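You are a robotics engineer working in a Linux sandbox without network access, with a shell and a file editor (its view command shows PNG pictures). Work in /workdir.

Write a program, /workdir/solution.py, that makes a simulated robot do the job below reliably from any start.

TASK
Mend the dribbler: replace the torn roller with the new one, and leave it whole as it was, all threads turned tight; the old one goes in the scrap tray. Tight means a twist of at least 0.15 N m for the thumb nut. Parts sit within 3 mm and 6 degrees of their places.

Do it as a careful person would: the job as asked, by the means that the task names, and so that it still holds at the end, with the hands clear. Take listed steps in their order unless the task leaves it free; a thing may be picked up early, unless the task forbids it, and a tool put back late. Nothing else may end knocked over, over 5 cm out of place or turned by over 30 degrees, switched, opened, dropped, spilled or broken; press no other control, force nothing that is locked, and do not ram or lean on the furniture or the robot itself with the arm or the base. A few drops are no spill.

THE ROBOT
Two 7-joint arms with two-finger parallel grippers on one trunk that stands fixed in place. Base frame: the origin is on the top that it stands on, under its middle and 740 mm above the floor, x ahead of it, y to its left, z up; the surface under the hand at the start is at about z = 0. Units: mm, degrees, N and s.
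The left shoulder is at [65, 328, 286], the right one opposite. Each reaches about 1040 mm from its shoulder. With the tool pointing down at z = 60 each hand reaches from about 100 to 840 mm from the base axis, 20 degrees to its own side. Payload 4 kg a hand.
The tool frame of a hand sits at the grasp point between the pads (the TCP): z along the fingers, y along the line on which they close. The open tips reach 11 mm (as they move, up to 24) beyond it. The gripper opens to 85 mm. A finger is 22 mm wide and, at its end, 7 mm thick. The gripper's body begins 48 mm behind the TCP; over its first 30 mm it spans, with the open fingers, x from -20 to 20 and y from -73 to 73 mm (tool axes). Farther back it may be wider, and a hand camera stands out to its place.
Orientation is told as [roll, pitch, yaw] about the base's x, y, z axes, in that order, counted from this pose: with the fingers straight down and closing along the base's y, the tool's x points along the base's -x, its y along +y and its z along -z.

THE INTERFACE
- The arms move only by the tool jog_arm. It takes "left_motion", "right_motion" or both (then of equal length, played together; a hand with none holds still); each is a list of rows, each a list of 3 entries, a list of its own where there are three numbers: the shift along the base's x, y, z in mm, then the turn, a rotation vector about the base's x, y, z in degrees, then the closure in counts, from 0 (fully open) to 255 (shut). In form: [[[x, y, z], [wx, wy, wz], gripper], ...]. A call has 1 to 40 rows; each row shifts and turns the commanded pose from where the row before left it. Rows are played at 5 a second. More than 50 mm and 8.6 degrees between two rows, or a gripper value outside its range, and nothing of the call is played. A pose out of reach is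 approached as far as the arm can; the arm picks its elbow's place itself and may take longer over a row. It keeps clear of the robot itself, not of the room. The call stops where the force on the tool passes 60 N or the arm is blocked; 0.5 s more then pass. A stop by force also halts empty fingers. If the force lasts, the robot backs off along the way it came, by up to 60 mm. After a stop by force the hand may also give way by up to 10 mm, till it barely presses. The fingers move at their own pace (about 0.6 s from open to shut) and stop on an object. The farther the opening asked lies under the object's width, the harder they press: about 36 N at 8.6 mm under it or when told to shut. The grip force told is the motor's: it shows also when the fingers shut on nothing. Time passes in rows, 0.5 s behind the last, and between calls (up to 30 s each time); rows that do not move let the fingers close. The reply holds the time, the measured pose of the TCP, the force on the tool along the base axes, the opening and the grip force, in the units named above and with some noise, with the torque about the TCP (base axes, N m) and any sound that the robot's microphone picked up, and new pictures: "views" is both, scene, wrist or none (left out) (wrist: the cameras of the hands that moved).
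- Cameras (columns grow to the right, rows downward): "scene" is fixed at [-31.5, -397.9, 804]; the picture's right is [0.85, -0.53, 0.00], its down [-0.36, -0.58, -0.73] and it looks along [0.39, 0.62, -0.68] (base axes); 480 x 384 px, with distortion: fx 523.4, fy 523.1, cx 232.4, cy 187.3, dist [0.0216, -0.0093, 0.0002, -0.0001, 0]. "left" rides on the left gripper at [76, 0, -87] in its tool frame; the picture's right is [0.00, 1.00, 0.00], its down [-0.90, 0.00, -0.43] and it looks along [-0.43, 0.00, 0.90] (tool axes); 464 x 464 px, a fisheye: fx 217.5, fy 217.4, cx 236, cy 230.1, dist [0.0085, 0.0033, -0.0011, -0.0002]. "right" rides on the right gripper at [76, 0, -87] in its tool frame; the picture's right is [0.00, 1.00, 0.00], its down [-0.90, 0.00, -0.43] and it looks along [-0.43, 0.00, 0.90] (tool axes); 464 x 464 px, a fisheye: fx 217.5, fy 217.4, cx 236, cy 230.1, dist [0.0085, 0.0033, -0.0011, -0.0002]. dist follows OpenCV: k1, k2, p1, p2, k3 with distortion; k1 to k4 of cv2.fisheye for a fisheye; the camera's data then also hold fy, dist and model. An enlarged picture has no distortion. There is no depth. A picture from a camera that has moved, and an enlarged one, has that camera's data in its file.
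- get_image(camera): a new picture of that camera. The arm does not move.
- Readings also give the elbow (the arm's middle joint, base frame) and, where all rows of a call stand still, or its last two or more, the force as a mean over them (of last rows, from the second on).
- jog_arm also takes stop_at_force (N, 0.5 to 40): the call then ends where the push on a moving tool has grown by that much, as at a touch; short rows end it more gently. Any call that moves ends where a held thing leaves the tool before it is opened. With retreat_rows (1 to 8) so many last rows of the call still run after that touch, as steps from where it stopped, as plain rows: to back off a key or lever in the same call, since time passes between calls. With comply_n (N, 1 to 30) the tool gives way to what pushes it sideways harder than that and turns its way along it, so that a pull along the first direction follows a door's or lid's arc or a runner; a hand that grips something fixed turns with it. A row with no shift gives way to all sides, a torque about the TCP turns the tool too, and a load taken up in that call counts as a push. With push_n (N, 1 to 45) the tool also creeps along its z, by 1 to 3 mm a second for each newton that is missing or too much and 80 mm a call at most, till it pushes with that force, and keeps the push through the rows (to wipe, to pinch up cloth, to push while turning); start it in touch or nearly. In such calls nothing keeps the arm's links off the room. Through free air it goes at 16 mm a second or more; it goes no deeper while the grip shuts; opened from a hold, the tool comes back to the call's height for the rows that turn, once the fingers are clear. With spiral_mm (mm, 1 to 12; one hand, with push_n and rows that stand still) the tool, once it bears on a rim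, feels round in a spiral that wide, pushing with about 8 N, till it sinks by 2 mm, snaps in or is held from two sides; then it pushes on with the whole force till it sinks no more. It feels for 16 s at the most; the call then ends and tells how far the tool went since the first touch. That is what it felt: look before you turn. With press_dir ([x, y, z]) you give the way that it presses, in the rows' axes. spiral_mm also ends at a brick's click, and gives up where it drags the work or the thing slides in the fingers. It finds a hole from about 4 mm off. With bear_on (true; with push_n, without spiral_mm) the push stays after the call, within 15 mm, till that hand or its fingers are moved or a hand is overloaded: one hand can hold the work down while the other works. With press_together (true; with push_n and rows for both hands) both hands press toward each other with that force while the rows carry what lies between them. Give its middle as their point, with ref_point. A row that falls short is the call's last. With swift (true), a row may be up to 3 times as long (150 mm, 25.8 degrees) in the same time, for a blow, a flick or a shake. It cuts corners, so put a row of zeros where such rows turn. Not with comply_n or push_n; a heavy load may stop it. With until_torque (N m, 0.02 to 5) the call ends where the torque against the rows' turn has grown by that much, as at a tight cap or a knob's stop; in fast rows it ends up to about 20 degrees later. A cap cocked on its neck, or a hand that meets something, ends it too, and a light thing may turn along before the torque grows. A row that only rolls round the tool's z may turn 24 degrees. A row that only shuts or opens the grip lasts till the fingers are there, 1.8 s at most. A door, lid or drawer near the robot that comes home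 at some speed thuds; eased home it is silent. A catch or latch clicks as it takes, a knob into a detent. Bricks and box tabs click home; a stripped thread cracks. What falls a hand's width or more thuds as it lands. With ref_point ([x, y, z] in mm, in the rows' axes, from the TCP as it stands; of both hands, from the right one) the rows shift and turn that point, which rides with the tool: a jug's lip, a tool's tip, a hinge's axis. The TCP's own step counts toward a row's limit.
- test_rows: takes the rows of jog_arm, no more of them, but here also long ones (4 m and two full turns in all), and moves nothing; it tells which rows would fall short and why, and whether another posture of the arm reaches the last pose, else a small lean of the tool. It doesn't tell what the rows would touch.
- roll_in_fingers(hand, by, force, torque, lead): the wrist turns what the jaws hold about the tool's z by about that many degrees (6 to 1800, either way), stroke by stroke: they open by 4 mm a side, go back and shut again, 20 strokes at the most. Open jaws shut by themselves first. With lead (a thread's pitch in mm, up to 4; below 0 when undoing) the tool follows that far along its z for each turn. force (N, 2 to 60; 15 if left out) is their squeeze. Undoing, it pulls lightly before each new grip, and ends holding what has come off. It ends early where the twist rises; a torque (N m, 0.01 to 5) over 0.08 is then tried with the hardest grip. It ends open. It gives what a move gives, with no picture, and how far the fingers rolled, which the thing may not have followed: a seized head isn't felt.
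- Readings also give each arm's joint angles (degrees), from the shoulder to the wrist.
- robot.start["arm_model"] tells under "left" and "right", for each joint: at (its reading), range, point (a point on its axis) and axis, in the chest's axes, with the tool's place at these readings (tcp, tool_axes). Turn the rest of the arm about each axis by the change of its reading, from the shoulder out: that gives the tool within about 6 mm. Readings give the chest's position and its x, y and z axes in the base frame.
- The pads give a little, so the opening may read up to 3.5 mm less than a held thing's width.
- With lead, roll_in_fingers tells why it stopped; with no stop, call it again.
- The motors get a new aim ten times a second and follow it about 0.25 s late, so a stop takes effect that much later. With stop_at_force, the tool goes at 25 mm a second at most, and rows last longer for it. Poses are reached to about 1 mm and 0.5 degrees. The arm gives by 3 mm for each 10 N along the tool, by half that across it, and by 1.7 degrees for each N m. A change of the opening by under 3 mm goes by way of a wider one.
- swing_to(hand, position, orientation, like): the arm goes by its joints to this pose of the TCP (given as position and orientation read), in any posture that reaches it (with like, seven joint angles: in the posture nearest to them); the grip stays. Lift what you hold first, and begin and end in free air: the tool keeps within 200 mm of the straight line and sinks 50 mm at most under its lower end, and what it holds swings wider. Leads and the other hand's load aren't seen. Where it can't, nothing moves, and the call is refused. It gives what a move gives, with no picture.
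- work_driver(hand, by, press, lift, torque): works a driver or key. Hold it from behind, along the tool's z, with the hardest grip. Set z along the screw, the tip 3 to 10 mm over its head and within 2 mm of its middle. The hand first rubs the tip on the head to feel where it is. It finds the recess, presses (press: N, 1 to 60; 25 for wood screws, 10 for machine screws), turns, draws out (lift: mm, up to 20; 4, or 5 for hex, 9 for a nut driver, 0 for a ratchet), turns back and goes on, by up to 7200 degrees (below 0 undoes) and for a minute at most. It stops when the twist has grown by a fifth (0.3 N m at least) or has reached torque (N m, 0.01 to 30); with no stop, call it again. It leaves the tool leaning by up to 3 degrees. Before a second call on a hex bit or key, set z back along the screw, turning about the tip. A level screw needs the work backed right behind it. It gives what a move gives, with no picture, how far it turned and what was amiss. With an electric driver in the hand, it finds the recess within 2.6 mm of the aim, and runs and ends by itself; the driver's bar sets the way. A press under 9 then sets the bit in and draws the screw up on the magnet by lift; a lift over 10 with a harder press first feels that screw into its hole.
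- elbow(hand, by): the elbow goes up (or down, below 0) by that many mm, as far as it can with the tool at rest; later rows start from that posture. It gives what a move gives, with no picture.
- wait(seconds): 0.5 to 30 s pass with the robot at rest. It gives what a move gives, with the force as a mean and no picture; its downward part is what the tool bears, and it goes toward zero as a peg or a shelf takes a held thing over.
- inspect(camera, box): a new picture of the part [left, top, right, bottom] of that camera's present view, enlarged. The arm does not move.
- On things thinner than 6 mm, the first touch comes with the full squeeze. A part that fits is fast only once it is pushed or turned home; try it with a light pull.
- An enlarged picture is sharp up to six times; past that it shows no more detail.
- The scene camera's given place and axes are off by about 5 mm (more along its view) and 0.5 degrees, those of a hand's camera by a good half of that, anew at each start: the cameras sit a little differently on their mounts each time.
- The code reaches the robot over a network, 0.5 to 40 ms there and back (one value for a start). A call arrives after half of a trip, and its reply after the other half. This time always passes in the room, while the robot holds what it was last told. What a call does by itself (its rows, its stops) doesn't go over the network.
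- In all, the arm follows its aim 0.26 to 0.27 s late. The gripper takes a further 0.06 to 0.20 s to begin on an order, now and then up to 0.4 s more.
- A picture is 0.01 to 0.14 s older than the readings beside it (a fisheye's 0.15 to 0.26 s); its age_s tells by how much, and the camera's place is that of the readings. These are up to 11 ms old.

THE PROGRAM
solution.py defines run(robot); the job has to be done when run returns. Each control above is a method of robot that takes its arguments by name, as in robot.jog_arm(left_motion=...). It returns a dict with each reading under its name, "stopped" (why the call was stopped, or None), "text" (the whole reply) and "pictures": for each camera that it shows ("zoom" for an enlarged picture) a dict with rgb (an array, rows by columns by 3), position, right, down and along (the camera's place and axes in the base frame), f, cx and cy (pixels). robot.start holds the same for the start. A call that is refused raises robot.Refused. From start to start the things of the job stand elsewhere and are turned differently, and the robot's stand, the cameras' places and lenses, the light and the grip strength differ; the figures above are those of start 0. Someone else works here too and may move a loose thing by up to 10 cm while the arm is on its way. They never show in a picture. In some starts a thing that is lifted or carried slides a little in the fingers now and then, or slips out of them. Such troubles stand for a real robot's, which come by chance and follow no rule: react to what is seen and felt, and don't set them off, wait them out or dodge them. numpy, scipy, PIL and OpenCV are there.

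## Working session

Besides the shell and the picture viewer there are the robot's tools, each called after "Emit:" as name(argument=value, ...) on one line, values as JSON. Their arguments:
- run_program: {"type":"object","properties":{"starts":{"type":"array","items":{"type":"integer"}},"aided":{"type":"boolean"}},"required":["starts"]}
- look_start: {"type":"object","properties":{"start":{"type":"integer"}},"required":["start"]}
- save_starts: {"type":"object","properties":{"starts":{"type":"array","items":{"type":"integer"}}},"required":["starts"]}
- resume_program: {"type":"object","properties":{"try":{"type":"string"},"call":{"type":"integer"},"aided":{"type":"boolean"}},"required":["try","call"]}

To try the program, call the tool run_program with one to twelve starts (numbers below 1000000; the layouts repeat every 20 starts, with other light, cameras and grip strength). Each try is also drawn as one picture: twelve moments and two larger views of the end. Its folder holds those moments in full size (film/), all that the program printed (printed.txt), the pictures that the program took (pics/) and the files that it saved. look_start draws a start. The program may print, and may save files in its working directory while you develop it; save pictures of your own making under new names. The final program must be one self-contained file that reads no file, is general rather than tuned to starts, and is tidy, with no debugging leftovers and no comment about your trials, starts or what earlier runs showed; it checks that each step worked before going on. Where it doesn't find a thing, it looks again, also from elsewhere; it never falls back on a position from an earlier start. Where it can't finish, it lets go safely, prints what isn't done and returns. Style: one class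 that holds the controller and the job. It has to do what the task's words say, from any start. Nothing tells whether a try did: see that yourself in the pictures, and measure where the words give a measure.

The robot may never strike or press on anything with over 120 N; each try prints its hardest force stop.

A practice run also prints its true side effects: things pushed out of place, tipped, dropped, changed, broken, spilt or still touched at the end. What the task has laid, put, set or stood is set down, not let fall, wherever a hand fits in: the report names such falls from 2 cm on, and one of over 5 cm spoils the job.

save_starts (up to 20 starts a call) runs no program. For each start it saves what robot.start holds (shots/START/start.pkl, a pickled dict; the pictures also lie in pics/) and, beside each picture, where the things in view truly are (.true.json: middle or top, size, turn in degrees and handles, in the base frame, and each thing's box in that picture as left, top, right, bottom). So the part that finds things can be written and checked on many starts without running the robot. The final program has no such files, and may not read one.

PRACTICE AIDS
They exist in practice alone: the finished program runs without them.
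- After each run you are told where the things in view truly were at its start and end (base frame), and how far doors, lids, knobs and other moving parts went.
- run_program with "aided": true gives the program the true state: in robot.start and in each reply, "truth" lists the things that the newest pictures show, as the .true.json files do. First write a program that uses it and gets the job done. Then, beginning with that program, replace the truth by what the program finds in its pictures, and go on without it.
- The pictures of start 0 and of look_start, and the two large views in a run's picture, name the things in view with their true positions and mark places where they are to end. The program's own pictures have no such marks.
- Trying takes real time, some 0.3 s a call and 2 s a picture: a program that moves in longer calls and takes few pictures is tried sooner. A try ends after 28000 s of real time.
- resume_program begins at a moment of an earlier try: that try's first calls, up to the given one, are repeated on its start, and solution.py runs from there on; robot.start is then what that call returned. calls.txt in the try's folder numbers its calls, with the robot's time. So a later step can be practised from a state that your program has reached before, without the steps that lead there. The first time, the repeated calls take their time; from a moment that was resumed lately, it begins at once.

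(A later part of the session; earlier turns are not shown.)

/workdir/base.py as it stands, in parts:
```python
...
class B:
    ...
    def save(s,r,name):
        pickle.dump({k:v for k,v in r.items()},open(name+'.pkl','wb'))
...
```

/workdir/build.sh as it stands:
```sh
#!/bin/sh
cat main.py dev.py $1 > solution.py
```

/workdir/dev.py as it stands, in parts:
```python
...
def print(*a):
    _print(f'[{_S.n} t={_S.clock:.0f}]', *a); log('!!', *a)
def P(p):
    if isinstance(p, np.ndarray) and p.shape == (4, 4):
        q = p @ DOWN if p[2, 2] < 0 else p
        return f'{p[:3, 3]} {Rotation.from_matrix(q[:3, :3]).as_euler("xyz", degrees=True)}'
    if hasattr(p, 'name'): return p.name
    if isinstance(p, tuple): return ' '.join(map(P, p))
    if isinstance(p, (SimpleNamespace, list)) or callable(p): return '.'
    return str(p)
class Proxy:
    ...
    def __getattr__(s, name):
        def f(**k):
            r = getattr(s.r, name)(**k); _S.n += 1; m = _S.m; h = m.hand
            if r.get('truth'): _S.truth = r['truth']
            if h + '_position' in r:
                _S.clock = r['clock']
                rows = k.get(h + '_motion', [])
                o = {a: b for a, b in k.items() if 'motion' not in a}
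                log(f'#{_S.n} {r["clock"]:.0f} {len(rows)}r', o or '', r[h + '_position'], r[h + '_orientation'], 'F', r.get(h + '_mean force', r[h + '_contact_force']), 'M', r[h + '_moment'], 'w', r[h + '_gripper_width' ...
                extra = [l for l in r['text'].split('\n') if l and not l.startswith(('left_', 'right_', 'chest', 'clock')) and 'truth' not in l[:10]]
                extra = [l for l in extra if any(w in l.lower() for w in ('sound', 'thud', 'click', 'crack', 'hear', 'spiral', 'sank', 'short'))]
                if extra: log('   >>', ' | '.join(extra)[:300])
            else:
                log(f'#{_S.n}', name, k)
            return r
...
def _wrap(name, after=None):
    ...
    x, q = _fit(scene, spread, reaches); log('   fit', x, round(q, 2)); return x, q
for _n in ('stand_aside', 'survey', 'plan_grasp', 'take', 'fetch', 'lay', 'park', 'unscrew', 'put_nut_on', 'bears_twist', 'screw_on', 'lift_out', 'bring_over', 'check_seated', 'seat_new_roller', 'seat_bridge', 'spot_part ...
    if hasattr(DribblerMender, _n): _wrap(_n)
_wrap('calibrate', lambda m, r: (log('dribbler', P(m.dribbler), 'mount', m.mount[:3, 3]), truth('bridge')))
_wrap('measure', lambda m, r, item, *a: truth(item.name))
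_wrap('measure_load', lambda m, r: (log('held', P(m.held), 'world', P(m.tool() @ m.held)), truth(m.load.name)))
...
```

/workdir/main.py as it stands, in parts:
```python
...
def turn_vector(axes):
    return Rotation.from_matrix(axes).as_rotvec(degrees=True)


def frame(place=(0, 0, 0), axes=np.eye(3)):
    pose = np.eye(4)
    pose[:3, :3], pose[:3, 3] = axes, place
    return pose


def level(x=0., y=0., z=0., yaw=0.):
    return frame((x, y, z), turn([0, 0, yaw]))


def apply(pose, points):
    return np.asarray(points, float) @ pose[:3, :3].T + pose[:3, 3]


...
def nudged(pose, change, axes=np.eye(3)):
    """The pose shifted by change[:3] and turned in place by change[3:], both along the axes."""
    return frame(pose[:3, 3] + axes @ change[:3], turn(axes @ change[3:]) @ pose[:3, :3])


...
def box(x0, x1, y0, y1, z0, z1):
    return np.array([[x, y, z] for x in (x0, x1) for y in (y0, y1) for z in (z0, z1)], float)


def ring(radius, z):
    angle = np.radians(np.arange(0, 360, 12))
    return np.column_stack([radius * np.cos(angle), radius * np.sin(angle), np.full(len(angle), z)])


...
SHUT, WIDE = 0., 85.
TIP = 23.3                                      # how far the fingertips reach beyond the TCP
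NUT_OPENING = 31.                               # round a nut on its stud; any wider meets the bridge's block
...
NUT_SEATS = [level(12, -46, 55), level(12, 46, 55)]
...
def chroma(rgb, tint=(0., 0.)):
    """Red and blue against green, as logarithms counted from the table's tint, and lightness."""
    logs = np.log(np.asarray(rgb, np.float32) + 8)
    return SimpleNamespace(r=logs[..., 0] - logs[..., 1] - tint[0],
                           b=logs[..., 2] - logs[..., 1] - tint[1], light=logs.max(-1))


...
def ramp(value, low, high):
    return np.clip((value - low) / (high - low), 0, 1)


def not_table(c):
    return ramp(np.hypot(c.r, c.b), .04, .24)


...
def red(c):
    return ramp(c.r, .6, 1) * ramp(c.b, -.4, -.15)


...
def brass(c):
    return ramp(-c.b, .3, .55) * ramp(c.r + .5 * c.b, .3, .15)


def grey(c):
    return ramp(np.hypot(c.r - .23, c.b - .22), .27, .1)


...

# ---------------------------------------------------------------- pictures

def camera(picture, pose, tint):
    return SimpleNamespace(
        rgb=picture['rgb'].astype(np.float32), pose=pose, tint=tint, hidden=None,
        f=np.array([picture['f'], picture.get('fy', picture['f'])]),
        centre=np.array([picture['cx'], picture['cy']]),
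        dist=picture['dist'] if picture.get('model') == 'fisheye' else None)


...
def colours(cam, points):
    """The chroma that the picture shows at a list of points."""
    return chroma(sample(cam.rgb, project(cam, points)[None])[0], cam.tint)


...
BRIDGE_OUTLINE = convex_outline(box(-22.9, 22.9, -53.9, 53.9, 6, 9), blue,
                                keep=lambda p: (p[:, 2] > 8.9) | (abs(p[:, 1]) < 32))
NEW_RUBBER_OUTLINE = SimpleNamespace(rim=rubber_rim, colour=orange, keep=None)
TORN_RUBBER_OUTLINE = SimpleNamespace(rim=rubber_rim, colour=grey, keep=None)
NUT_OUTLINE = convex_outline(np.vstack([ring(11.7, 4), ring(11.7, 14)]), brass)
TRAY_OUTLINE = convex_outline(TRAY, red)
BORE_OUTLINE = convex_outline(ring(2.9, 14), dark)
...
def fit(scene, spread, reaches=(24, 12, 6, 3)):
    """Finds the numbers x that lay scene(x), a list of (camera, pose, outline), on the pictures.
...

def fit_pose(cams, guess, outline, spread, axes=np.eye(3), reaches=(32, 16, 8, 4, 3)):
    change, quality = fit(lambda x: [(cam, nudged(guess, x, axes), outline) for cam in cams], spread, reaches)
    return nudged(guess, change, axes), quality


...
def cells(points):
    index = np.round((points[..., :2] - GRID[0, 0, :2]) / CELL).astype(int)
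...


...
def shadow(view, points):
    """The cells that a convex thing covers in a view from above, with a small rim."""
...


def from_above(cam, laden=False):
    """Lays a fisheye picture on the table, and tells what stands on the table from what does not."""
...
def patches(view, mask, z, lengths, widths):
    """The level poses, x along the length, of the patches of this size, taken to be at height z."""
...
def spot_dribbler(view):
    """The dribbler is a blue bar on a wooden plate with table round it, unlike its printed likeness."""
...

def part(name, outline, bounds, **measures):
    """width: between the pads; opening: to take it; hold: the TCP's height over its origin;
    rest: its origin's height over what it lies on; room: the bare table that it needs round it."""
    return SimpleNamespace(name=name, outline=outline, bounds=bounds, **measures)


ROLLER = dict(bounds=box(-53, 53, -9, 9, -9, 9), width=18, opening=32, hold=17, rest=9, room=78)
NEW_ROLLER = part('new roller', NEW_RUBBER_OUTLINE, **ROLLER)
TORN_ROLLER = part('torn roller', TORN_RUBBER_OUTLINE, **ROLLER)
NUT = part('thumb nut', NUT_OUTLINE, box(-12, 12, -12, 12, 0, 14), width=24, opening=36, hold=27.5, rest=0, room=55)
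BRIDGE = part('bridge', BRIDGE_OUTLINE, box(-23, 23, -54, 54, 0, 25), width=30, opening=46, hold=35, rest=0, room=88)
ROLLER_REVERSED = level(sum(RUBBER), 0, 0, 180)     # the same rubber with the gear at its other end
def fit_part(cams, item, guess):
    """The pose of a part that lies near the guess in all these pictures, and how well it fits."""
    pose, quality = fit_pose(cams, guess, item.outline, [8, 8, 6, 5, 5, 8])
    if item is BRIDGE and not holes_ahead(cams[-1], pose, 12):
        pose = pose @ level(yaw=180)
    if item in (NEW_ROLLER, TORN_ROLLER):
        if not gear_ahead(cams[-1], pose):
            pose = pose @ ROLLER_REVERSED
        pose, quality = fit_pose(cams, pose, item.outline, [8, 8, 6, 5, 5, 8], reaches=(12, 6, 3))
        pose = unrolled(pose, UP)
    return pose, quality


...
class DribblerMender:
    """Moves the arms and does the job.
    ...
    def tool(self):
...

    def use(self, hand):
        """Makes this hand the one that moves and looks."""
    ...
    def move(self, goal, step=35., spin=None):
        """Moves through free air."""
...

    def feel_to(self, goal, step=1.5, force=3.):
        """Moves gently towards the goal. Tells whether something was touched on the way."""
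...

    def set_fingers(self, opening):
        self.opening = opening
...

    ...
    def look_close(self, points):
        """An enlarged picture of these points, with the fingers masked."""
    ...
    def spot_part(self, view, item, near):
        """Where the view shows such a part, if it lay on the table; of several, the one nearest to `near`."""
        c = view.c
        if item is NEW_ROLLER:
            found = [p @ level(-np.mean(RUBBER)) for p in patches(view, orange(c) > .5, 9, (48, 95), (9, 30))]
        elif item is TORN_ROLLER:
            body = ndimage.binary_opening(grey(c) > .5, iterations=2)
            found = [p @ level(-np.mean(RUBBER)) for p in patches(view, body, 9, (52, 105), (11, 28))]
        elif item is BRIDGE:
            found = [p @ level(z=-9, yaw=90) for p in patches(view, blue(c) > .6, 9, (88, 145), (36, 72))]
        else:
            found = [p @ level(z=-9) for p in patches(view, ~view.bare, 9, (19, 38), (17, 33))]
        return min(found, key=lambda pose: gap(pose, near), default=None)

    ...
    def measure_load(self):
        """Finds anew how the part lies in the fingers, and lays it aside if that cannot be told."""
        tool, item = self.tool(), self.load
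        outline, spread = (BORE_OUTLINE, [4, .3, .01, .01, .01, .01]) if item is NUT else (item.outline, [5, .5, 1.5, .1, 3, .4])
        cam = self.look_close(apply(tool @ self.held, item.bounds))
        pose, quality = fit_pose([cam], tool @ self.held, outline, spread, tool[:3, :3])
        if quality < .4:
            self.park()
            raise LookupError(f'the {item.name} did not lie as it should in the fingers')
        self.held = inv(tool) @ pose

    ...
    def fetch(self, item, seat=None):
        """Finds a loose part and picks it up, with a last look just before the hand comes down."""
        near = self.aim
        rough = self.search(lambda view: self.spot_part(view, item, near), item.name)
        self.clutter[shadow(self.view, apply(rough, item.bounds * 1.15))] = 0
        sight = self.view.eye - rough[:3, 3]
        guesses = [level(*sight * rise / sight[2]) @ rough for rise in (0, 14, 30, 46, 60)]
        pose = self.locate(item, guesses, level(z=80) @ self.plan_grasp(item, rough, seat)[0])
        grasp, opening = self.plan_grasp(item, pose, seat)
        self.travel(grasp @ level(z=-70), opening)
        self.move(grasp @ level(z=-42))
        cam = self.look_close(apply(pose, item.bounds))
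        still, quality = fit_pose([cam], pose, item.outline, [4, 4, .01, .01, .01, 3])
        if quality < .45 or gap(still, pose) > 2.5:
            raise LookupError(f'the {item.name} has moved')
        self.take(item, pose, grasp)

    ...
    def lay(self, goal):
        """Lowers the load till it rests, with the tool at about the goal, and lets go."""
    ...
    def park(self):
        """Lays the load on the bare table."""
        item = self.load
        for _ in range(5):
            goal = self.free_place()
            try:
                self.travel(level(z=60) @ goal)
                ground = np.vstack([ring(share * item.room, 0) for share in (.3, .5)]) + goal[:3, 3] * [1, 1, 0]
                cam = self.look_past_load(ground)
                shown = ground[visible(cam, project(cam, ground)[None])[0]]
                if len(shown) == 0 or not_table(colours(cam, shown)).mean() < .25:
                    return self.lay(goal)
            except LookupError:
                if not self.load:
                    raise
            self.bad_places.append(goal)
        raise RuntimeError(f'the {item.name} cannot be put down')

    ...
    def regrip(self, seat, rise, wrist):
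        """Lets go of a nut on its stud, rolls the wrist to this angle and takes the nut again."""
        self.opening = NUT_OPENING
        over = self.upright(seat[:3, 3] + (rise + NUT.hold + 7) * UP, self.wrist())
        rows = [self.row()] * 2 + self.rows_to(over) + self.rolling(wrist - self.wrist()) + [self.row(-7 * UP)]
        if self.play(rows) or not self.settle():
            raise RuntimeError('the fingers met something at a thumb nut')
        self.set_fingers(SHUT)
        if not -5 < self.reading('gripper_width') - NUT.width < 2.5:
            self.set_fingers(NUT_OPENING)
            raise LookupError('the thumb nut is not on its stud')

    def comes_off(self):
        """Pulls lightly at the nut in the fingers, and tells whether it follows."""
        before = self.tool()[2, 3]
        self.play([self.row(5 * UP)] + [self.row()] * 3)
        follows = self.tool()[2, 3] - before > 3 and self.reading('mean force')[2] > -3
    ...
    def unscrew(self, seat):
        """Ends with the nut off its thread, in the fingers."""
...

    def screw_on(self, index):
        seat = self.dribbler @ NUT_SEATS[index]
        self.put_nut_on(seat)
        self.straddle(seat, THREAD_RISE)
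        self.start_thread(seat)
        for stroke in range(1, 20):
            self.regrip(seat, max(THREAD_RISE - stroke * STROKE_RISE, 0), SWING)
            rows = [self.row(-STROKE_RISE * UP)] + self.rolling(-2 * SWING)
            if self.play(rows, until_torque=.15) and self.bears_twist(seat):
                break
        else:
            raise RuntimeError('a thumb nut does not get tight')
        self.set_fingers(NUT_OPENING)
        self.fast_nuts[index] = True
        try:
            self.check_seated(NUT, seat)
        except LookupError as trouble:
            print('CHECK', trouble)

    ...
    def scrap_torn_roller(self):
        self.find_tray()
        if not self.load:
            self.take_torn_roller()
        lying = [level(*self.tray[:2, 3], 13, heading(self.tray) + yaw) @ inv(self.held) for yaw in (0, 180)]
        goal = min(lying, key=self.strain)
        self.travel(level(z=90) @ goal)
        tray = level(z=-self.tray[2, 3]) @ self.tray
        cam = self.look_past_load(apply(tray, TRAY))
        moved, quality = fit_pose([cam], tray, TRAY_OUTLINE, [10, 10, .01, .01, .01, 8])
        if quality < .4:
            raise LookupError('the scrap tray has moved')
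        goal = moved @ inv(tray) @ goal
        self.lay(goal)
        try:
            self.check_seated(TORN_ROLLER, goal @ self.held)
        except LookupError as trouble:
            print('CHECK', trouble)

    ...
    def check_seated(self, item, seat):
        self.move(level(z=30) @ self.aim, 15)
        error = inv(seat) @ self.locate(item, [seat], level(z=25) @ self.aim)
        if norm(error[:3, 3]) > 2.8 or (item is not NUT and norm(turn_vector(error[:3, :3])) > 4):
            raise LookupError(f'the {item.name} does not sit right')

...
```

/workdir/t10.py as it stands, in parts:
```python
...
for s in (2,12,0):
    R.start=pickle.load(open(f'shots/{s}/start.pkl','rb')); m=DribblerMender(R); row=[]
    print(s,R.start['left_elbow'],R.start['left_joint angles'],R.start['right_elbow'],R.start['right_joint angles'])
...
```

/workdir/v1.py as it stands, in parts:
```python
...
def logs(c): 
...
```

```bash
cd /workdir && cat > ld.py <<'E'
from main import *
import pickle,glob
from PIL import Image
np.set_printoptions(precision=2,suppress=True,linewidth=190)
def load(run):
    p=pickle.load(open(f'runs/{run}/pics.pkl','rb'))
    fs=sorted(f for f in glob.glob(f'runs/{run}/pics/*.png') if '/000_' not in f)
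    fs.sort(key=lambda f:int(f.split('/')[-1].split('_')[0]))
    out={}
    for (n,c,s),f in zip(p,fs[-len(p):] if len(fs)>len(p) else fs):
        cam=SimpleNamespace(**c); cam.rgb=np.array(Image.open(f).convert('RGB'),np.float32); cam.file=f
        if cam.hidden is not None: cam.hidden=np.unpackbits(cam.hidden)[:cam.rgb.shape[0]*cam.rgb.shape[1]].reshape(cam.rgb.shape[:2])
        out[n]=(cam,SimpleNamespace(**s))
    return out
E
cat > t11.py <<'E'
from ld import *
class R: Refused=KeyError
ims=[]
for s in range(20):
    R.start=pickle.load(open(f'shots/{s}/start.pkl','rb')); m=DribblerMender(R); m.use('right')
    cam=camera(R.start['pictures']['right'],m.aim@m.mount,m.tint)
    v=from_above(cam); d=spot_dribbler(v)
    pts=np.vstack([apply(d@n,ring(6,14)) for n in NUT_SEATS]); c=colours(cam,pts)
    pl=colours(cam,apply(d,[[38,y,8] for y in range(-60,60,5)]))
    print(s,'nut r,b,l',np.percentile(c.r,[10,50,90]),np.percentile(c.b,[10,50,90]),np.median(c.light).round(1),'brass',np.percentile(brass(c),[10,50]),'plate',np.median(pl.r).round(2),np.median(pl.b).round(2))
for run,ns in (('011_start0',(197,204,206,251,258)),('011_start10',(70,131))):
    L=load(run)
    for n in ns:
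        cam,s=L[n]; c=chroma(cam.rgb,cam.tint)
        ims.append(np.vstack([cam.rgb,np.repeat(brass(c)[...,None]*255,3,2)]).astype(np.uint8))
        if s.load:
            print(n,fit_pose([cam],s.tool@s.held,BORE_OUTLINE,[4,.3,.01,.01,.01,.01],s.tool[:3,:3])[1])
            g=s.tool@s.held
            x,q=fit(lambda x:[(cam,nudged(g,x,s.tool[:3,:3]),o) for o in (BORE_OUTLINE,NUT_OUTLINE)],[4,.3,2,.01,3,.01],(32,16,8,4,3)); print('  both',x,q)
Image.fromarray(np.hstack(ims)).resize((1624,464)).save('m.png')
E
python3 t11.py
```

```text
0 nut r,b,l [0.53 0.54 0.55] [-0.88 -0.81 -0.77] 5.4 brass [0.96 1.  ] plate 0.47 -0.1
1 nut r,b,l [0.55 0.56 0.57] [-0.86 -0.8  -0.71] 5.1 brass [0.71 0.92] plate 0.49 -0.05
2 nut r,b,l [0.52 0.53 0.55] [-0.79 -0.76 -0.69] 5.1 brass [0.8  0.89] plate 0.41 0.1
3 nut r,b,l [0.54 0.55 0.56] [-0.89 -0.83 -0.78] 5.3 brass [0.96 1.  ] plate 0.53 -0.25
4 nut r,b,l [0.57 0.58 0.6 ] [-0.91 -0.88 -0.82] 5.1 brass [0.83 1.  ] plate 0.53 -0.25
5 nut r,b,l [0.55 0.56 0.57] [-0.88 -0.83 -0.75] 5.1 brass [0.82 1.  ] plate 0.5 -0.23
6 nut r,b,l [0.54 0.55 0.56] [-0.87 -0.79 -0.75] 5.1 brass [0.87 0.99] plate 0.5 -0.23
7 nut r,b,l [0.56 0.57 0.58] [-0.9  -0.86 -0.8 ] 5.2 brass [0.95 1.  ] plate 0.51 -0.25
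8 nut r,b,l [0.52 0.53 0.56] [-0.9  -0.85 -0.76] 5.4 brass [0.96 1.  ] plate 0.47 -0.09
9 nut r,b,l [0.54 0.56 0.57] [-0.91 -0.86 -0.75] 5.3 brass [0.89 1.  ] plate 0.5 -0.23
10 nut r,b,l [0.53 0.55 0.57] [-0.86 -0.81 -0.74] 5.2 brass [0.79 0.96] plate 0.49 -0.12
11 nut r,b,l [0.55 0.57 0.59] [-0.92 -0.84 -0.78] 5.3 brass [0.76 1.  ] plate 0.46 -0.03
12 nut r,b,l [0.49 0.52 0.54] [-0.84 -0.76 -0.69] 5.3 brass [0.88 1.  ] plate 0.29 0.16
13 nut r,b,l [0.55 0.57 0.58] [-0.88 -0.81 -0.74] 5.1 brass [0.75 0.94] plate 0.5 -0.25
14 nut r,b,l [0.55 0.57 0.58] [-0.89 -0.82 -0.72] 5.2 brass [0.76 0.94] plate 0.51 -0.25
15 nut r,b,l [0.54 0.56 0.58] [-0.89 -0.84 -0.79] 5.1 brass [0.86 1.  ] plate 0.5 -0.23
16 nut r,b,l [0.54 0.55 0.56] [-0.89 -0.82 -0.76] 5.3 brass [0.88 1.  ] plate 0.48 -0.23
17 nut r,b,l [0.55 0.55 0.56] [-0.82 -0.79 -0.73] 5.3 brass [0.79 0.93] plate 0.51 -0.21
18 nut r,b,l [0.53 0.55 0.57] [-0.88 -0.83 -0.74] 5.3 brass [0.9 1. ] plate 0.46 -0.04
19 nut r,b,l [0.52 0.55 0.57] [-0.9  -0.85 -0.78] 5.3 brass [0.88 1.  ] plate 0.49 -0.19
204 1.0
  both [ 0.36  0.36 -0.52  0.   -0.24 -0.  ] 0.7193877551020408
206 1.0
  both [ 0.35  0.36 -0.5   0.   -0.25 -0.  ] 0.7091836734693877
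258 1.0
  both [ 0.28  0.29  0.04  0.   -0.5  -0.  ] 0.6683417085427136
```

View /workdir/m.png

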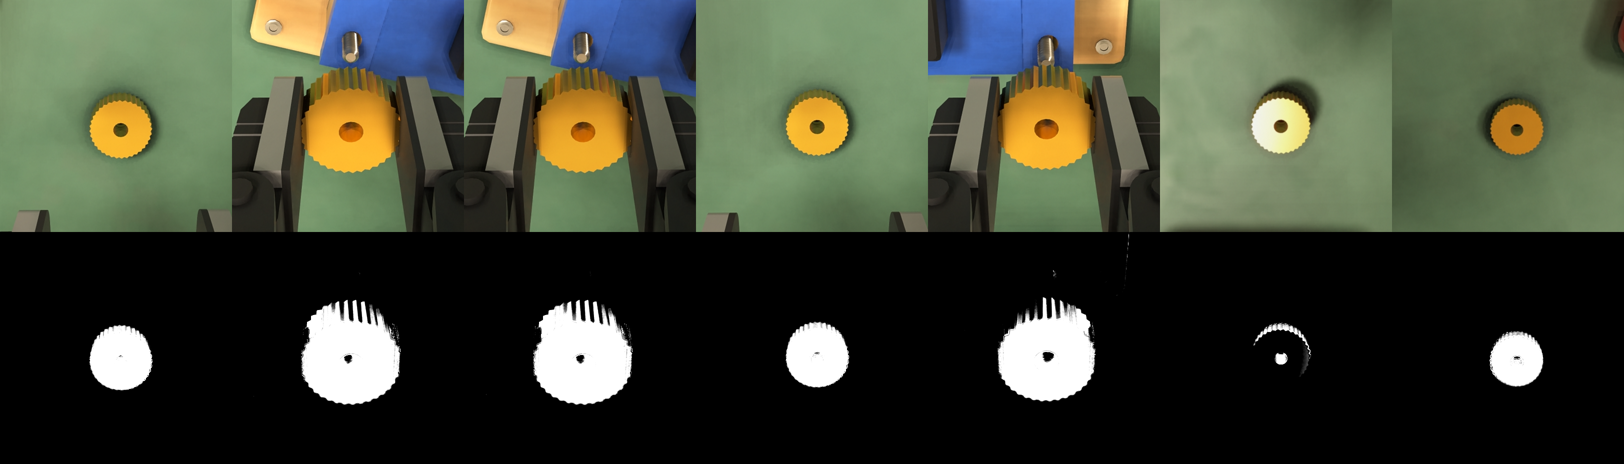

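```bash
cd /workdir && cat > ed.py <<'E'
def edit(*pairs, f='/workdir/main.py'):
    s = open(f).read()
    for a, b in zip(pairs[::2], pairs[1::2]):
        assert s.count(a) == 1, (s.count(a), a)
        s = s.replace(a, b)
    open(f, 'w').write(s)
E
python3 - <<'E'
from ed import edit
edit(
"""                           b=logs[..., 2] - logs[..., 1] - tint[1], light=logs.max(-1))
""","""                           b=logs[..., 2] - logs[..., 1] - tint[1], light=logs.max(-1), green=logs[..., 1])
""",
"""def grey(c):""","""def gleaming_brass(c):
    return np.maximum(brass(c), ramp(c.green, 5.3, 5.48) * not_table(c) * ramp(c.r, .45, .33))


def grey(c):""",
"ring(11.7, 14)]), brass)","ring(11.7, 14)]), gleaming_brass)",
"""def fit_pose(cams, guess, outline, spread, axes=np.eye(3), reaches=(32, 16, 8, 4, 3)):
    change, quality = fit(lambda x: [(cam, nudged(guess, x, axes), outline) for cam in cams], spread, reaches)
""","""def fit_pose(cams, guess, outlines, spread, axes=np.eye(3), reaches=(32, 16, 8, 4, 3)):
    def scene(change):
        pose = nudged(guess, change, axes)
        return [(cam, pose, outline) for cam in cams for outline in outlines]

    change, quality = fit(scene, spread, reaches)
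""",
"def part(name, outline, bounds,","def part(name, outlines, bounds,",
"name=name, outline=outline,","name=name, outlines=outlines,",
"'new roller', NEW_RUBBER_OUTLINE,","'new roller', [NEW_RUBBER_OUTLINE],",
"'torn roller', TORN_RUBBER_OUTLINE,","'torn roller', [TORN_RUBBER_OUTLINE],",
"'thumb nut', NUT_OUTLINE, box(-12, 12, -12, 12, 0, 14), width","'thumb nut', [NUT_OUTLINE, BORE_OUTLINE], box(-12, 12, -12, 12, 0, 14),\n           width",
"'bridge', BRIDGE_OUTLINE, box(-23, 23, -54, 54, 0, 25), width","'bridge', [BRIDGE_OUTLINE], box(-23, 23, -54, 54, 0, 25),\n              width",
"fit_pose(cams, guess, item.outline, [8","fit_pose(cams, guess, item.outlines, [8",
"fit_pose(cams, pose, item.outline, [8","fit_pose(cams, pose, item.outlines, [8",
"fit_pose([cam], pose, item.outline, [4","fit_pose([cam], pose, item.outlines, [4",
"""        outline, spread = (BORE_OUTLINE, [4, .3, .01, .01, .01, .01]) if item is NUT else (item.outline, [5, .5, 1.5, .1, 3, .4])
""","",
"tool @ self.held, outline, spread, tool[:3, :3])","tool @ self.held, item.outlines, [5, .4, 1.5, .1, 3, .4], tool[:3, :3])",
"tray, TRAY_OUTLINE, [10","tray, [TRAY_OUTLINE], [10",
"""            found = [p @ level(z=-9) for p in patches(view, ~view.bare, 9, (19, 38), (17, 33))]
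""","""            masks = (~view.bare, ndimage.binary_closing(brass(c) > .5))
            found = [p @ level(z=-9) for mask in masks for p in patches(view, mask, 9, (19, 38), (17, 33))]
            for seat, fast in zip(NUT_SEATS, self.fast_nuts):
                taken = shadow(view, apply(self.dribbler @ seat, NUT.bounds))
                found = [p for p in found if not (fast and taken[cells(p[:3, 3])])]
""",
"""        self.set_fingers(NUT_OPENING)
        self.fast_nuts[index] = True
        try:
            self.check_seated(NUT, seat)
        except LookupError as trouble:
            print('CHECK', trouble)
""","""        if not self.nut_is_down(seat):
            self.unscrew(seat)
            raise LookupError('the thumb nut jammed on its thread')
        self.fast_nuts[index] = True
""",
"""    def screw_on(self, index):""","""    def nut_is_down(self, seat):
        \"\"\"Lets go of a nut and feels for its top with the shut fingers.\"\"\"
        top = frame(apply(seat, [0, 0, NUT.bounds[:, 2].max() + TIP]), self.aim[:3, :3])
        self.set_fingers(NUT_OPENING)
        self.move(level(z=10) @ top, 15)
        self.set_fingers(SHUT)
        touched = self.feel_to(level(z=-4) @ top)
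        rise = self.aim[2, 3] - top[2, 3]
        self.move(level(z=25) @ top, 15)
        return touched and rise < 2

    def screw_on(self, index):""",
"""        self.lay(goal)
        try:
            self.check_seated(TORN_ROLLER, goal @ self.held)
        except LookupError as trouble:
            print('CHECK', trouble)
""","""        self.lay(goal)
        floor = apply(moved, [[x, y, 12] for x in range(-30, 31, 4) for y in range(-36, 37, 2)])
        if red(colours(self.look_close(floor), floor)).mean() > .88:
            raise LookupError('the torn roller is not in the scrap tray')
""",
"""        if norm(error[:3, 3]) > 2.8 or (item is not NUT and norm(turn_vector(error[:3, :3])) > 4):""",
"""        if norm(error[:3, 3]) > 2.8 or norm(turn_vector(error[:3, :3])) > 4:""",
)
edit("""'j7', r[h + '_joint angles'][6],""", """'j7', r[h + '_joint angles'][6], 'ez', round(r[h + '_elbow'][2]),""",
"""    if hasattr(p, 'name'): return p.name""", """    if isinstance(p, np.ndarray) and p.size > 20: return '[..]'
    if hasattr(p, 'name'): return p.name""",
"""'lift_out', 'bring_over',""", """'straddle', 'start_thread', 'nut_is_down', 'free_place', 'scrap_torn_roller', 'bring_over',""",
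"_wrap('measure', lambda", "_wrap('locate', lambda",
"'sank', 'short')", "'sank', 'short', 'reach')",
f='/workdir/dev.py')
E
python3 t11.py | tail -6; ./build.sh; nproc
```

```text
14 nut r,b,l [0.55 0.57 0.58] [-0.89 -0.82 -0.72] 5.2 brass [0.76 0.94] plate 0.51 -0.25
15 nut r,b,l [0.54 0.56 0.58] [-0.89 -0.84 -0.79] 5.1 brass [0.86 1.  ] plate 0.5 -0.23
16 nut r,b,l [0.54 0.55 0.56] [-0.89 -0.82 -0.76] 5.3 brass [0.88 1.  ] plate 0.48 -0.23
17 nut r,b,l [0.55 0.55 0.56] [-0.82 -0.79 -0.73] 5.3 brass [0.79 0.93] plate 0.51 -0.21
18 nut r,b,l [0.53 0.55 0.57] [-0.88 -0.83 -0.74] 5.3 brass [0.9 1. ] plate 0.46 -0.04
19 nut r,b,l [0.52 0.55 0.57] [-0.9  -0.85 -0.78] 5.3 brass [0.88 1.  ] plate 0.49 -0.19
2
Traceback (most recent call last):
  File "/workdir/t11.py", line 17, in <module>
    print(n,fit_pose([cam],s.tool@s.held,BORE_OUTLINE,[4,.3,.01,.01,.01,.01],s.tool[:3,:3])[1])
            ~~~~~~~~^^^^^^^^^^^^^^^^^^^^^^^^^^^^^^^^^^^^^^^^^^^^^^^^^^^^^^^^^^^^^^^^^^^^^^^
  File "/workdir/main.py", line 316, in fit_pose
    change, quality = fit(scene, spread, reaches)
                      ~~~^^^^^^^^^^^^^^^^^^^^^^^^
  File "/workdir/main.py", line 297, in fit
    traced = [trace(*item, reach) for item in scene(x)]
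                                              ~~~~~^^^
  File "/workdir/main.py", line 314, in scene
    return [(cam, pose, outline) for cam in cams for outline in outlines]
                                                                ^^^^^^^^
TypeError: 'types.SimpleNamespace' object is not iterable
```

Emit:
run_program(starts=[2,3,10,12], aided=true)

```text
start 2: the program ran to its end; ended at 5 s after 3 calls; force stops 0; side effects: none; picture: runs/013_start2/film.png
truly, at the start (base frame, mm): new roller middle [382.0, 10.0, 9.0], turned 153.0 degrees; bearing bridge middle [325.0, -99.0, 58.0], turned -45.0 degrees; thumb nut middle [301.0, -58.0, 62.0], turned -45.0 degrees; thumb nut middle [366.0, -123.0, 62.0], turned -45.0 degrees; torn roller middle [318.0, -107.0, 40.0], turned -45.0 degrees; scrap top [552.0, -205.0, 4.0], turned -45.0 degrees; leaflet middle [424.0, 151.0, 133.0], turned -51.0 degrees; roller rest middle [417.0, -276.0, 6.0], turned -45.0 degrees; scrap tray middle [552.0, -205.0, 15.0], turned -45.0 degrees
truly, at the end (base frame, mm): new roller middle [382.0, 10.0, 9.0], turned 153.0 degrees; bearing bridge middle [325.0, -99.0, 58.0], turned -45.0 degrees; thumb nut middle [301.0, -58.0, 62.0], turned -45.0 degrees; thumb nut middle [366.0, -123.0, 62.0], turned -45.0 degrees; torn roller middle [318.0, -107.0, 40.0], turned -45.0 degrees; scrap top [552.0, -205.0, 4.0], turned -45.0 degrees; roller rest middle [417.0, -276.0, 6.0], turned -45.0 degrees; leaflet middle [424.0, 151.0, 133.0], turned -51.0 degrees; scrap tray middle [552.0, -205.0, 15.0], turned -45.0 degrees
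[1 t=3] Stopped: the hand did not get to [542.  45. 450.]. Not done: find the dribbler; take the first nut off; take the second nut off; take the bridge off; put the torn roller in the scrap tray; seat the new roller; put the bridge back; screw the first nut tight; screw the second nut tight.
[3 t=5] end

start 3: the program ran to its end; ended at 701 s after 352 calls; force stops 0; side effects: none; picture: runs/013_start3/film.png
truly, at the start (base frame, mm): new roller middle [425.0, 90.0, 9.0], turned -101.0 degrees; bearing bridge middle [360.0, 100.0, 58.0], turned -90.0 degrees; thumb nut middle [372.0, 146.0, 62.0], turned -90.0 degrees; thumb nut middle [372.0, 54.0, 62.0], turned -90.0 degrees; torn roller middle [349.0, 100.0, 40.0], turned -90.0 degrees; scrap top [445.0, -135.0, 4.0], turned -90.0 degrees; leaflet middle [586.0, 190.0, 133.0], turned -83.0 degrees; scrap tray middle [445.0, -135.0, 15.0], turned -90.0 degrees; roller rest middle [300.0, -90.0, 6.0], turned -90.0 degrees
truly, at the end (base frame, mm): new roller middle [349.0, 101.0, 40.0], turned -90.0 degrees; bearing bridge middle [361.0, 99.0, 58.0], turned -90.0 degrees; thumb nut middle [372.0, 146.0, 62.0], turned -108.0 degrees; thumb nut middle [372.0, 54.0, 62.0], turned 114.0 degrees; torn roller middle [444.0, -136.0, 13.0], turned -90.0 degrees; scrap top [445.0, -135.0, 4.0], turned -90.0 degrees; leaflet middle [586.0, 190.0, 133.0], turned -83.0 degrees; roller rest middle [300.0, -90.0, 6.0], turned -90.0 degrees; scrap tray middle [445.0, -135.0, 15.0], turned -90.0 degrees
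[350 t=698] The dribbler is mended.
[352 t=701] end

start 10: the program ran to its end; ended at 867 s after 426 calls; force stops 0; side effects: none; picture: runs/013_start10/film.png
truly, at the start (base frame, mm): new roller middle [320.0, 86.0, 18.0], turned 84.0 degrees; bearing bridge middle [360.0, 100.0, 58.0], turned -90.0 degrees; thumb nut middle [372.0, 146.0, 62.0], turned -90.0 degrees; thumb nut middle [372.0, 54.0, 62.0], turned -90.0 degrees; torn roller middle [349.0, 100.0, 40.0], turned -90.0 degrees; scrap top [445.0, -135.0, 4.0], turned -90.0 degrees; leaflet middle [534.0, 278.0, 133.0], turned -87.0 degrees; roller rest middle [300.0, -90.0, 6.0], turned -90.0 degrees; scrap tray middle [445.0, -135.0, 15.0], turned -90.0 degrees
truly, at the end (base frame, mm): new roller middle [349.0, 101.0, 40.0], turned -90.0 degrees; bearing bridge middle [360.0, 101.0, 58.0], turned -90.0 degrees; thumb nut middle [372.0, 54.0, 62.0], turned -122.0 degrees; thumb nut middle [372.0, 146.0, 67.0], turned 6.0 degrees; torn roller middle [448.0, -135.0, 13.0], turned -90.0 degrees; scrap top [445.0, -135.0, 4.0], turned -90.0 degrees; leaflet middle [534.0, 278.0, 133.0], turned -87.0 degrees; roller rest middle [300.0, -90.0, 6.0], turned -90.0 degrees; scrap tray middle [445.0, -135.0, 15.0], turned -90.0 degrees
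[186 t=371] Trying again: the new roller does not sit right.
[423 t=864] Stopped: row 6 steps farther than a row can; nothing moved. Not done: screw the second nut tight.
[425 t=867] end

start 12: the program ran to its end; ended at 8 s after 4 calls; force stops 0; side effects: none; picture: runs/013_start12/film.png
truly, at the start (base frame, mm): new roller middle [493.0, -121.0, 9.0], turned 166.0 degrees; bearing bridge middle [361.0, -134.0, 58.0], turned -45.0 degrees; thumb nut middle [337.0, -93.0, 62.0], turned -45.0 degrees; thumb nut middle [402.0, -158.0, 62.0], turned -45.0 degrees; torn roller middle [353.0, -142.0, 40.0], turned -45.0 degrees; scrap top [587.0, -240.0, 4.0], turned -45.0 degrees; leaflet middle [468.0, 117.0, 133.0], turned -44.0 degrees; roller rest middle [453.0, -311.0, 6.0], turned -45.0 degrees; scrap tray middle [587.0, -240.0, 15.0], turned -45.0 degrees
truly, at the end (base frame, mm): new roller middle [493.0, -121.0, 9.0], turned 166.0 degrees; bearing bridge middle [361.0, -134.0, 58.0], turned -45.0 degrees; thumb nut middle [337.0, -93.0, 62.0], turned -45.0 degrees; thumb nut middle [402.0, -158.0, 62.0], turned -45.0 degrees; torn roller middle [353.0, -142.0, 40.0], turned -45.0 degrees; scrap top [587.0, -240.0, 4.0], turned -45.0 degrees; roller rest middle [453.0, -311.0, 6.0], turned -45.0 degrees; leaflet middle [468.0, 117.0, 133.0], turned -44.0 degrees; scrap tray middle [587.0, -240.0, 15.0], turned -45.0 degrees
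[2 t=6] Stopped: the hand did not get to [232. 202. 450.]. Not done: find the dribbler; take the first nut off; take the second nut off; take the bridge off; put the torn roller in the scrap tray; seat the new roller; put the bridge back; screw the first nut tight; screw the second nut tight.
[4 t=8] end
```

```bash
cd /workdir; cut -c1-300 runs/013_start2/log.txt | head; cut -c1-300 runs/013_start12/log.txt | head; python3 - <<'E'
import pickle
for s in range(20):
    S=pickle.load(open(f'/workdir/shots/{s}/start.pkl','rb'))
    print(s,S['left_position'],S['left_joint angles'],S['right_position'],S['right_joint angles'])
E
```

```text
 > stand_aside [..]
  #1 3 6r  [540.2, 45.2, 438.2] [-0.2, -0.2, 0.1] F [0.2, -0.1, 0.1] M [-0.01, -0.01, -0.02] w 85.2 j7 149.1 ez 600 
     >> left hand out of reach, approached as far as the arm can: row 5 (row 5: joint 6 at its end (1 is at the shoulder); short by 12.0 mm and 0.0 degrees)
 !! Stopped: the hand did not get to [542.  45. 450.]. Not done: find the dribbler; take the first nut off; take the second nut off; take the bridge off; put the torn roller in the scrap tray; seat the new roller; put the bridge back; screw the first nut tight; screw the second nut tight.
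 > let_go
  #2 4 1r  [540.2, 45.2, 438.2] [-0.2, -0.2, 0.1] F [0.15, -0.18, 0.01] M [0.01, 0.0, 0.01] w 85.2 j7 149.1 ez 600 
  #3 5 2r  [540.2, 45.2, 438.2] [-0.2, -0.2, 0.1] F [0.07, 0.08, 0.25] M [-0.04, 0.04, 0.05] w 85.2 j7 149.1 ez 600 
 !! end
 > stand_aside [..]
  #1 2 4r  [458.4, 20.6, 449.3] [-0.1, -0.1, 0.1] F [0.1, 0.8, -0.4] M [-0.02, -0.01, -0.05] w 85.2 j7 138.0 ez 648 
  #2 6 13r  [253.0, 169.0, 451.1] [0.9, -0.5, -76.0] F [0.4, -0.5, 0.4] M [0.01, 0.02, -0.07] w 85.2 j7 174.0 ez 653 stopped in row 12 (left hand): the arm was blocked (upper arm on something outside); the commanded pose is now
 !! Stopped: the hand did not get to [232. 202. 450.]. Not done: find the dribbler; take the first nut off; take the second nut off; take the bridge off; put the torn roller in the scrap tray; seat the new roller; put the bridge back; screw the first nut tight; screw the second nut tight.
 > let_go
  #3 7 1r  [253.1, 168.9, 451.2] [0.8, -0.5, -76.0] F [-0.09, 0.3, 0.23] M [0.0, 0.0, 0.0] w 85.2 j7 174.0 ez 653 
  #4 8 2r  [253.1, 168.9, 451.2] [0.8, -0.5, -76.0] F [-0.15, -0.04, 0.05] M [0.01, -0.04, -0.04] w 85.2 j7 174.0 ez 654 
 !! end
0 [361.2, 284.2, 362.5] [116.4, -33.9, 66.0, 98.8, 30.8, 95.6, 128.7] [360.7, -106.6, 349.5] [20.4, 9.6, -19.2, 88.7, 3.2, 82.3, 140.1]
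1 [460.0, 289.9, 274.0] [133.6, -49.2, 80.5, 97.2, 48.3, 92.4, 124.8] [361.7, -103.0, 351.1] [20.9, 10.0, -19.3, 87.9, 3.3, 82.7, 139.7]
2 [541.6, 44.8, 296.3] [21.5, 37.3, -19.4, 57.6, 11.6, 86.8, 142.2] [462.5, -423.2, 338.2] [32.7, 21.6, 67.0, 86.0, -19.9, 85.4, -145.5]
3 [458.5, 291.3, 337.8] [-41.8, 28.4, -75.2, 85.2, 27.4, 87.3, 147.1] [443.2, -122.8, 325.5] [2.0, 21.7, -39.0, 81.2, 13.6, 81.8, 139.1]
4 [461.3, 287.4, 327.8] [-37.8, 24.7, -65.6, 86.3, 22.5, 83.5, 151.6] [452.8, -80.9, 271.5] [57.0, 25.4, 38.0, 85.0, -16.1, 75.0, 162.4]
5 [394.6, 236.0, 367.6] [-23.7, 7.9, -45.3, 89.3, 5.6, 85.1, 158.3] [445.9, -112.8, 272.3] [5.7, 23.9, -34.6, 87.4, 13.9, 73.0, 137.8]
6 [377.5, 262.4, 353.3] [122.7, -33.1, 71.8, 97.7, 31.3, 93.2, 127.9] [447.8, -104.5, 292.0] [8.0, 23.5, -33.0, 83.7, 12.9, 76.6, 138.2]
7 [419.5, 187.9, 339.0] [-9.6, 14.1, -40.0, 87.9, 9.1, 81.3, 149.1] [447.8, -105.0, 302.4] [8.2, 23.0, -32.7, 82.3, 12.4, 78.3, 138.7]
8 [387.6, 247.6, 318.9] [-47.5, 31.5, -95.3, 98.1, 31.5, 85.8, 128.7] [367.2, -81.1, 341.9] [25.4, 12.5, -17.2, 86.4, 3.7, 81.6, 137.3]
9 [457.2, 293.8, 370.8] [-38.9, 22.6, -66.3, 80.1, 20.6, 90.3, 154.4] [451.5, -87.3, 283.0] [14.2, 24.4, -26.6, 82.7, 11.0, 75.5, 138.5]
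10 [447.6, 308.4, 365.3] [-45.0, 23.3, -72.0, 82.9, 22.1, 89.5, 154.3] [369.4, -70.8, 371.2] [30.0, 12.9, -12.8, 80.3, 2.9, 87.1, 137.3]
11 [438.6, 321.2, 300.9] [-51.0, 29.5, -80.1, 94.4, 29.5, 81.2, 147.4] [371.3, -62.4, 303.3] [31.1, 15.2, -12.4, 89.8, 3.3, 75.2, 136.1]
12 [459.5, 20.7, 374.2] [29.9, 28.0, -14.7, 58.3, 6.8, 94.5, 137.5] [401.5, -430.8, 366.5] [43.8, 10.3, 73.1, 91.0, -9.8, 86.0, -150.2]
13 [399.5, 227.3, 309.9] [-15.2, 9.8, -37.4, 97.4, 6.2, 74.8, 156.6] [433.7, -153.3, 321.5] [-6.5, 19.7, -44.6, 85.8, 13.9, 80.2, 141.2]
14 [462.8, 285.0, 373.1] [-36.1, 23.3, -65.1, 78.6, 21.0, 91.0, 153.3] [425.8, -173.6, 307.0] [-10.9, 18.2, -45.8, 90.7, 13.3, 76.7, 143.5]
15 [379.9, 258.7, 332.2] [124.0, -33.8, 73.9, 100.7, 32.3, 89.9, 126.7] [449.4, -97.6, 309.6] [10.4, 23.2, -30.9, 80.3, 11.8, 79.7, 138.7]
16 [454.0, 299.3, 298.4] [-45.7, 38.2, -87.6, 92.0, 38.2, 86.9, 136.3] [442.0, -126.4, 295.0] [2.4, 22.0, -37.0, 86.2, 13.4, 76.3, 139.4]
17 [417.3, 193.6, 334.9] [-26.4, 20.7, -66.1, 88.8, 19.0, 82.9, 139.4] [427.3, -169.7, 355.0] [-9.6, 17.0, -45.3, 82.8, 12.1, 85.2, 144.5]
18 [384.1, 253.2, 342.0] [-49.1, 32.1, -99.4, 95.3, 31.7, 90.4, 128.3] [360.4, -107.5, 374.1] [15.3, 9.7, -25.6, 84.5, 4.2, 86.7, 139.2]
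19 [455.6, 296.5, 325.7] [-42.5, 26.8, -72.4, 87.7, 25.6, 84.1, 149.3] [371.5, -59.5, 344.6] [32.2, 14.4, -11.4, 83.2, 2.8, 82.7, 136.3]
```

```bash
cd /workdir && n=$(grep -n "> seat_new_roller" runs/013_start10/log.txt | head -1 | cut -d: -f1); sed -n "$n,+75p" runs/013_start10/log.txt | cut -c1-180
```

```text
 > seat_new_roller
  > fetch new roller [349.   100.02  40.  ] [  0.     0.   -90.07]
   > survey 40 -50 0
    #141 306 3r  [446.1, -134.9, 115.3] [0.1, -0.3, -90.3] F [-0.3, 0.3, -0.9] M [0.01, -0.01, -0.03] w 32.3 j7 64.6 ez 650 
    #142 309 13r  [401.2, 49.2, 328.6] [0.0, -0.1, -0.1] F [1.1, -0.4, 0.1] M [0.01, -0.01, 0.01] w 85.4 j7 124.7 ez 654 
    #143 get_image {'camera': 'right'}
   > spot_part . new roller [ 445.98 -134.99   74.34] [  0.1  -0.3 -90.3]
    = [320.87  87.73   9.  ] [ 0.    0.   83.29]
   > plan_grasp new roller [320.87  87.73   9.  ] [ 0.    0.   83.29] [349.   100.02  40.  ] [  0.     0.   -90.07]
    = [315.53  88.36  27.74] [ 16.     0.   -96.71] 32
   > locate new roller . [315.53  88.36 107.74] [ 16.     0.   -96.71]
    #144 313 14r  [366.7, 81.8, 122.6] [16.1, 0.0, -96.8] F [-0.6, -0.3, -0.2] M [-0.01, 0.01, -0.03] w 31.5 j7 14.5 ez 626 
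    #145 inspect {'camera': 'right', 'box': [58, 144, 245, 331]}
    #146 314 3r  [314.9, 87.8, 115.1] [16.1, 0.0, -96.7] F [-0.1, 0.5, 0.2] M [0.02, -0.01, 0.0] w 31.5 j7 7.6 ez 632 
    #147 inspect {'camera': 'right', 'box': [128, 141, 315, 328]}
       fit [-0.9  -1.91  7.15 -1.28  0.62  0.51] 0.77
       fit [-0.01  0.    0.09  0.14  2.03 -0.05] 0.77
    = [319.97  85.82  16.24] [ 0.    1.42 83.81]
       TRUTH new roller [320.0, 86.0, 18.0] 84.0 0
   > plan_grasp new roller [319.97  85.82  16.24] [ 0.    1.42 83.81] [349.   100.02  40.  ] [  0.     0.   -90.07]
    = [318.94 101.5   35.17] [  8.    -1.42 -96.19] 26
   #148 316 3r  [309.1, 104.0, 115.7] [8.2, -1.5, -96.0] F [1.1, -0.4, -0.2] M [0.0, -0.01, 0.05] w 26.2 j7 16.2 ez 625 
   #149 317 3r  [313.9, 103.4, 76.4] [7.7, -1.4, -96.0] F [-0.7, 0.6, 0.8] M [-0.03, -0.04, -0.01] w 26.2 j7 16.3 ez 605 
   #150 inspect {'camera': 'right', 'box': [159, 168, 314, 323]}
      fit [ 0.45 -0.08 -0.    0.   -0.   -0.07] 0.93
   > take new roller [319.97  85.82  16.24] [ 0.    1.42 83.81] [318.94 101.5   35.17] [  8.    -1.42 -96.19]
    #151 320 9r {'stop_at_force': 4} [319.2, 102.0, 35.3] [7.7, -1.4, -96.0] F [0.2, -0.4, 0.4] M [0.1, -0.03, 0.02] w 26.2 j7 16.1 ez 584 
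    #152 321 1r  [319.1, 101.9, 35.2] [7.7, -1.4, -96.0] F [-0.12, 0.12, 0.08] M [-0.03, 0.0, 0.02] w 17.1 j7 16.0 ez 584 
    #153 322 5r {'stop_at_force': 15} [319.0, 102.5, 60.4] [7.7, -1.3, -96.0] F [0.1, 0.9, 0.8] M [0.06, 0.02, 0.0] w 17.1 j7 17.8 ez 595 
  > park
   > free_place
    = [191.66  -4.68  28.52] [  0.     0.05 -96.19]
   #154 324 4r  [319.3, 101.9, 117.3] [7.7, -1.4, -96.0] F [0.5, 0.6, -0.8] M [-0.04, 0.01, 0.02] w 17.1 j7 18.4 ez 622 
   #155 326 7r  [191.3, -4.8, 117.6] [0.0, -0.1, -96.4] F [-0.5, -0.4, 0.6] M [-0.02, 0.01, 0.02] w 17.1 j7 16.1 ez 678 
   #156 inspect {'camera': 'right', 'box': [183, 153, 290, 259]}
   > lay [191.66  -4.68  28.52] [  0.     0.05 -96.19]
    #157 328 5r  [191.8, -3.9, 45.7] [0.0, -0.1, -96.4] F [-1.0, -0.2, 0.3] M [0.0, -0.05, 0.0] w 17.1 j7 15.8 ez 643 
    #158 331 12r {'stop_at_force': 3.0} [191.5, -5.1, 27.2] [0.0, -0.2, -96.4] F [0.2, 0.1, 1.4] M [-0.08, 0.04, -0.02] w 17.1 j7 15.6 ez 632 stopped in row 11 (right hand): the fo
    #159 332 1r  [191.5, -5.1, 27.1] [0.0, -0.2, -96.4] F [0.21, 0.19, -0.22] M [-0.02, -0.03, -0.02] w 32.5 j7 15.6 ez 632 
    #160 333 5r  [192.3, -5.6, 72.2] [0.1, -0.1, -96.4] F [-1.1, -0.3, -0.6] M [0.0, 0.03, -0.02] w 32.5 j7 15.5 ez 657 
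  > fetch new roller [349.   100.02  40.  ] [  0.     0.   -90.07]
   > survey 40 -50 0
    #161 334 3r  [191.6, -5.5, 116.5] [0.1, -0.1, -96.4] F [-0.5, 1.4, 0.1] M [-0.01, -0.02, 0.05] w 32.5 j7 15.3 ez 674 
    #162 338 14r  [400.4, 48.5, 330.3] [0.2, 0.2, 0.0] F [-0.1, -0.5, 0.2] M [0.02, 0.0, -0.02] w 84.9 j7 125.4 ez 655 
    #163 get_image {'camera': 'right'}
   > spot_part . new roller [191.67  -5.08  72.2 ] [  0.02  -0.18 -96.4 ]
    = [195.55 -19.49   9.  ] [ 0.    0.   82.87]
   > plan_grasp new roller [195.55 -19.49   9.  ] [ 0.    0.   82.87] [349.   100.02  40.  ] [  0.     0.   -90.07]
    = [198.25 -19.82  28.31] [ -8.     0.   -97.13] 26
   > locate new roller . [198.25 -19.82 108.31] [ -8.     0.   -97.13]
    #164 342 14r  [252.4, -26.0, 114.3] [-7.9, 0.4, -96.8] F [0.2, -0.7, 0.4] M [0.04, 0.04, -0.02] w 32.6 j7 38.3 ez 667 
    #165 inspect {'camera': 'right', 'box': [99, 133, 275, 309]}
    #166 343 3r  [198.4, -19.6, 105.9] [-8.0, 0.2, -96.9] F [-0.1, 0.4, 0.2] M [0.0, -0.01, -0.04] w 32.6 j7 31.5 ez 670 
    #167 inspect {'camera': 'right', 'box': [169, 133, 359, 323]}
       fit [-5.86 -0.94 -3.09 -1.31  3.67  0.8 ] 0.69
       fit [-0.01 -0.03 -0.    0.17  3.62 -0.06] 0.69
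    = [189.69 -20.46   5.9 ] [ 0.    1.96 83.79]
       TRUTH new roller [190.0, -20.0, 9.0] 84.0 9
   > plan_grasp new roller [189.69 -20.46   5.9 ] [ 0.    1.96 83.79] [349.   100.02  40.  ] [  0.     0.   -90.07]
    = [189.76 -19.8   25.39] [  0.    -1.96 -96.21] 32
   #168 346 3r  [189.5, -16.4, 94.9] [-0.3, -1.9, -96.3] F [0.6, -0.1, 1.0] M [-0.02, 0.01, 0.0] w 32.6 j7 17.5 ez 666 
   #169 346 2r  [190.7, -19.0, 66.5] [-0.4, -1.9, -96.3] F [0.0, 0.1, -0.1] M [0.02, -0.02, -0.01] w 32.6 j7 17.9 ez 656 
   #170 inspect {'camera': 'right', 'box': [154, 147, 317, 310]}
      fit [ 0.13 -0.42  0.    0.   -0.   -0.27] 0.91
   > take new roller [189.69 -20.46   5.9 ] [ 0.    1.96 83.79] [189.76 -19.8   25.39] [  0.    -1.96 -96.21]
    #171 349 9r {'stop_at_force': 4} [188.6, -19.7, 26.3] [-0.4, -1.9, -96.3] F [-0.1, 0.2, -1.3] M [-0.03, -0.03, -0.01] w 32.6 j7 17.7 ez 631 
    #172 350 1r  [188.9, -19.5, 26.4] [0.3, -1.8, -96.3] F [0.21, -0.01, 0.4] M [0.0, -0.02, -0.01] w 17.8 j7 16.9 ez 631 
    #173 352 5r {'stop_at_force': 15} [188.9, -19.6, 52.0] [0.1, -2.1, -96.3] F [0.0, 0.5, 0.3] M [0.0, 0.0, 0.01] w 17.8 j7 16.9 ez 648 
  > bring_over [349.   100.02  40.  ] [  0.     0.   -90.07] 15
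   #174 353 4r  [188.4, -19.7, 117.9] [0.1, -2.1, -96.3] F [-0.8, 0.4, 0.0] M [0.02, 0.01, -0.02] w 17.8 j7 16.2 ez 680 
   #175 358 23r  [349.8, 98.4, 117.2] [0.0, 0.0, 89.8] F [-0.6, -0.1, 0.1] M [-0.01, 0.04, 0.01] w 17.8 j7 -116.3 ez 574 
   > measure_load
    #176 inspect {'camera': 'right', 'box': [141, 158, 331, 348]}
       fit [ 0.19 -0.   -1.92  0.    1.05  0.14] 0.84
    held [-0.04 -0.   18.6 ] [  -0.     -0.89 -179.95] world [349.8   98.44  98.6 ] [  0.    -0.89 -90.25]
       TRUTH new roller [350.0, 98.0, 100.0] -90.0 9
```

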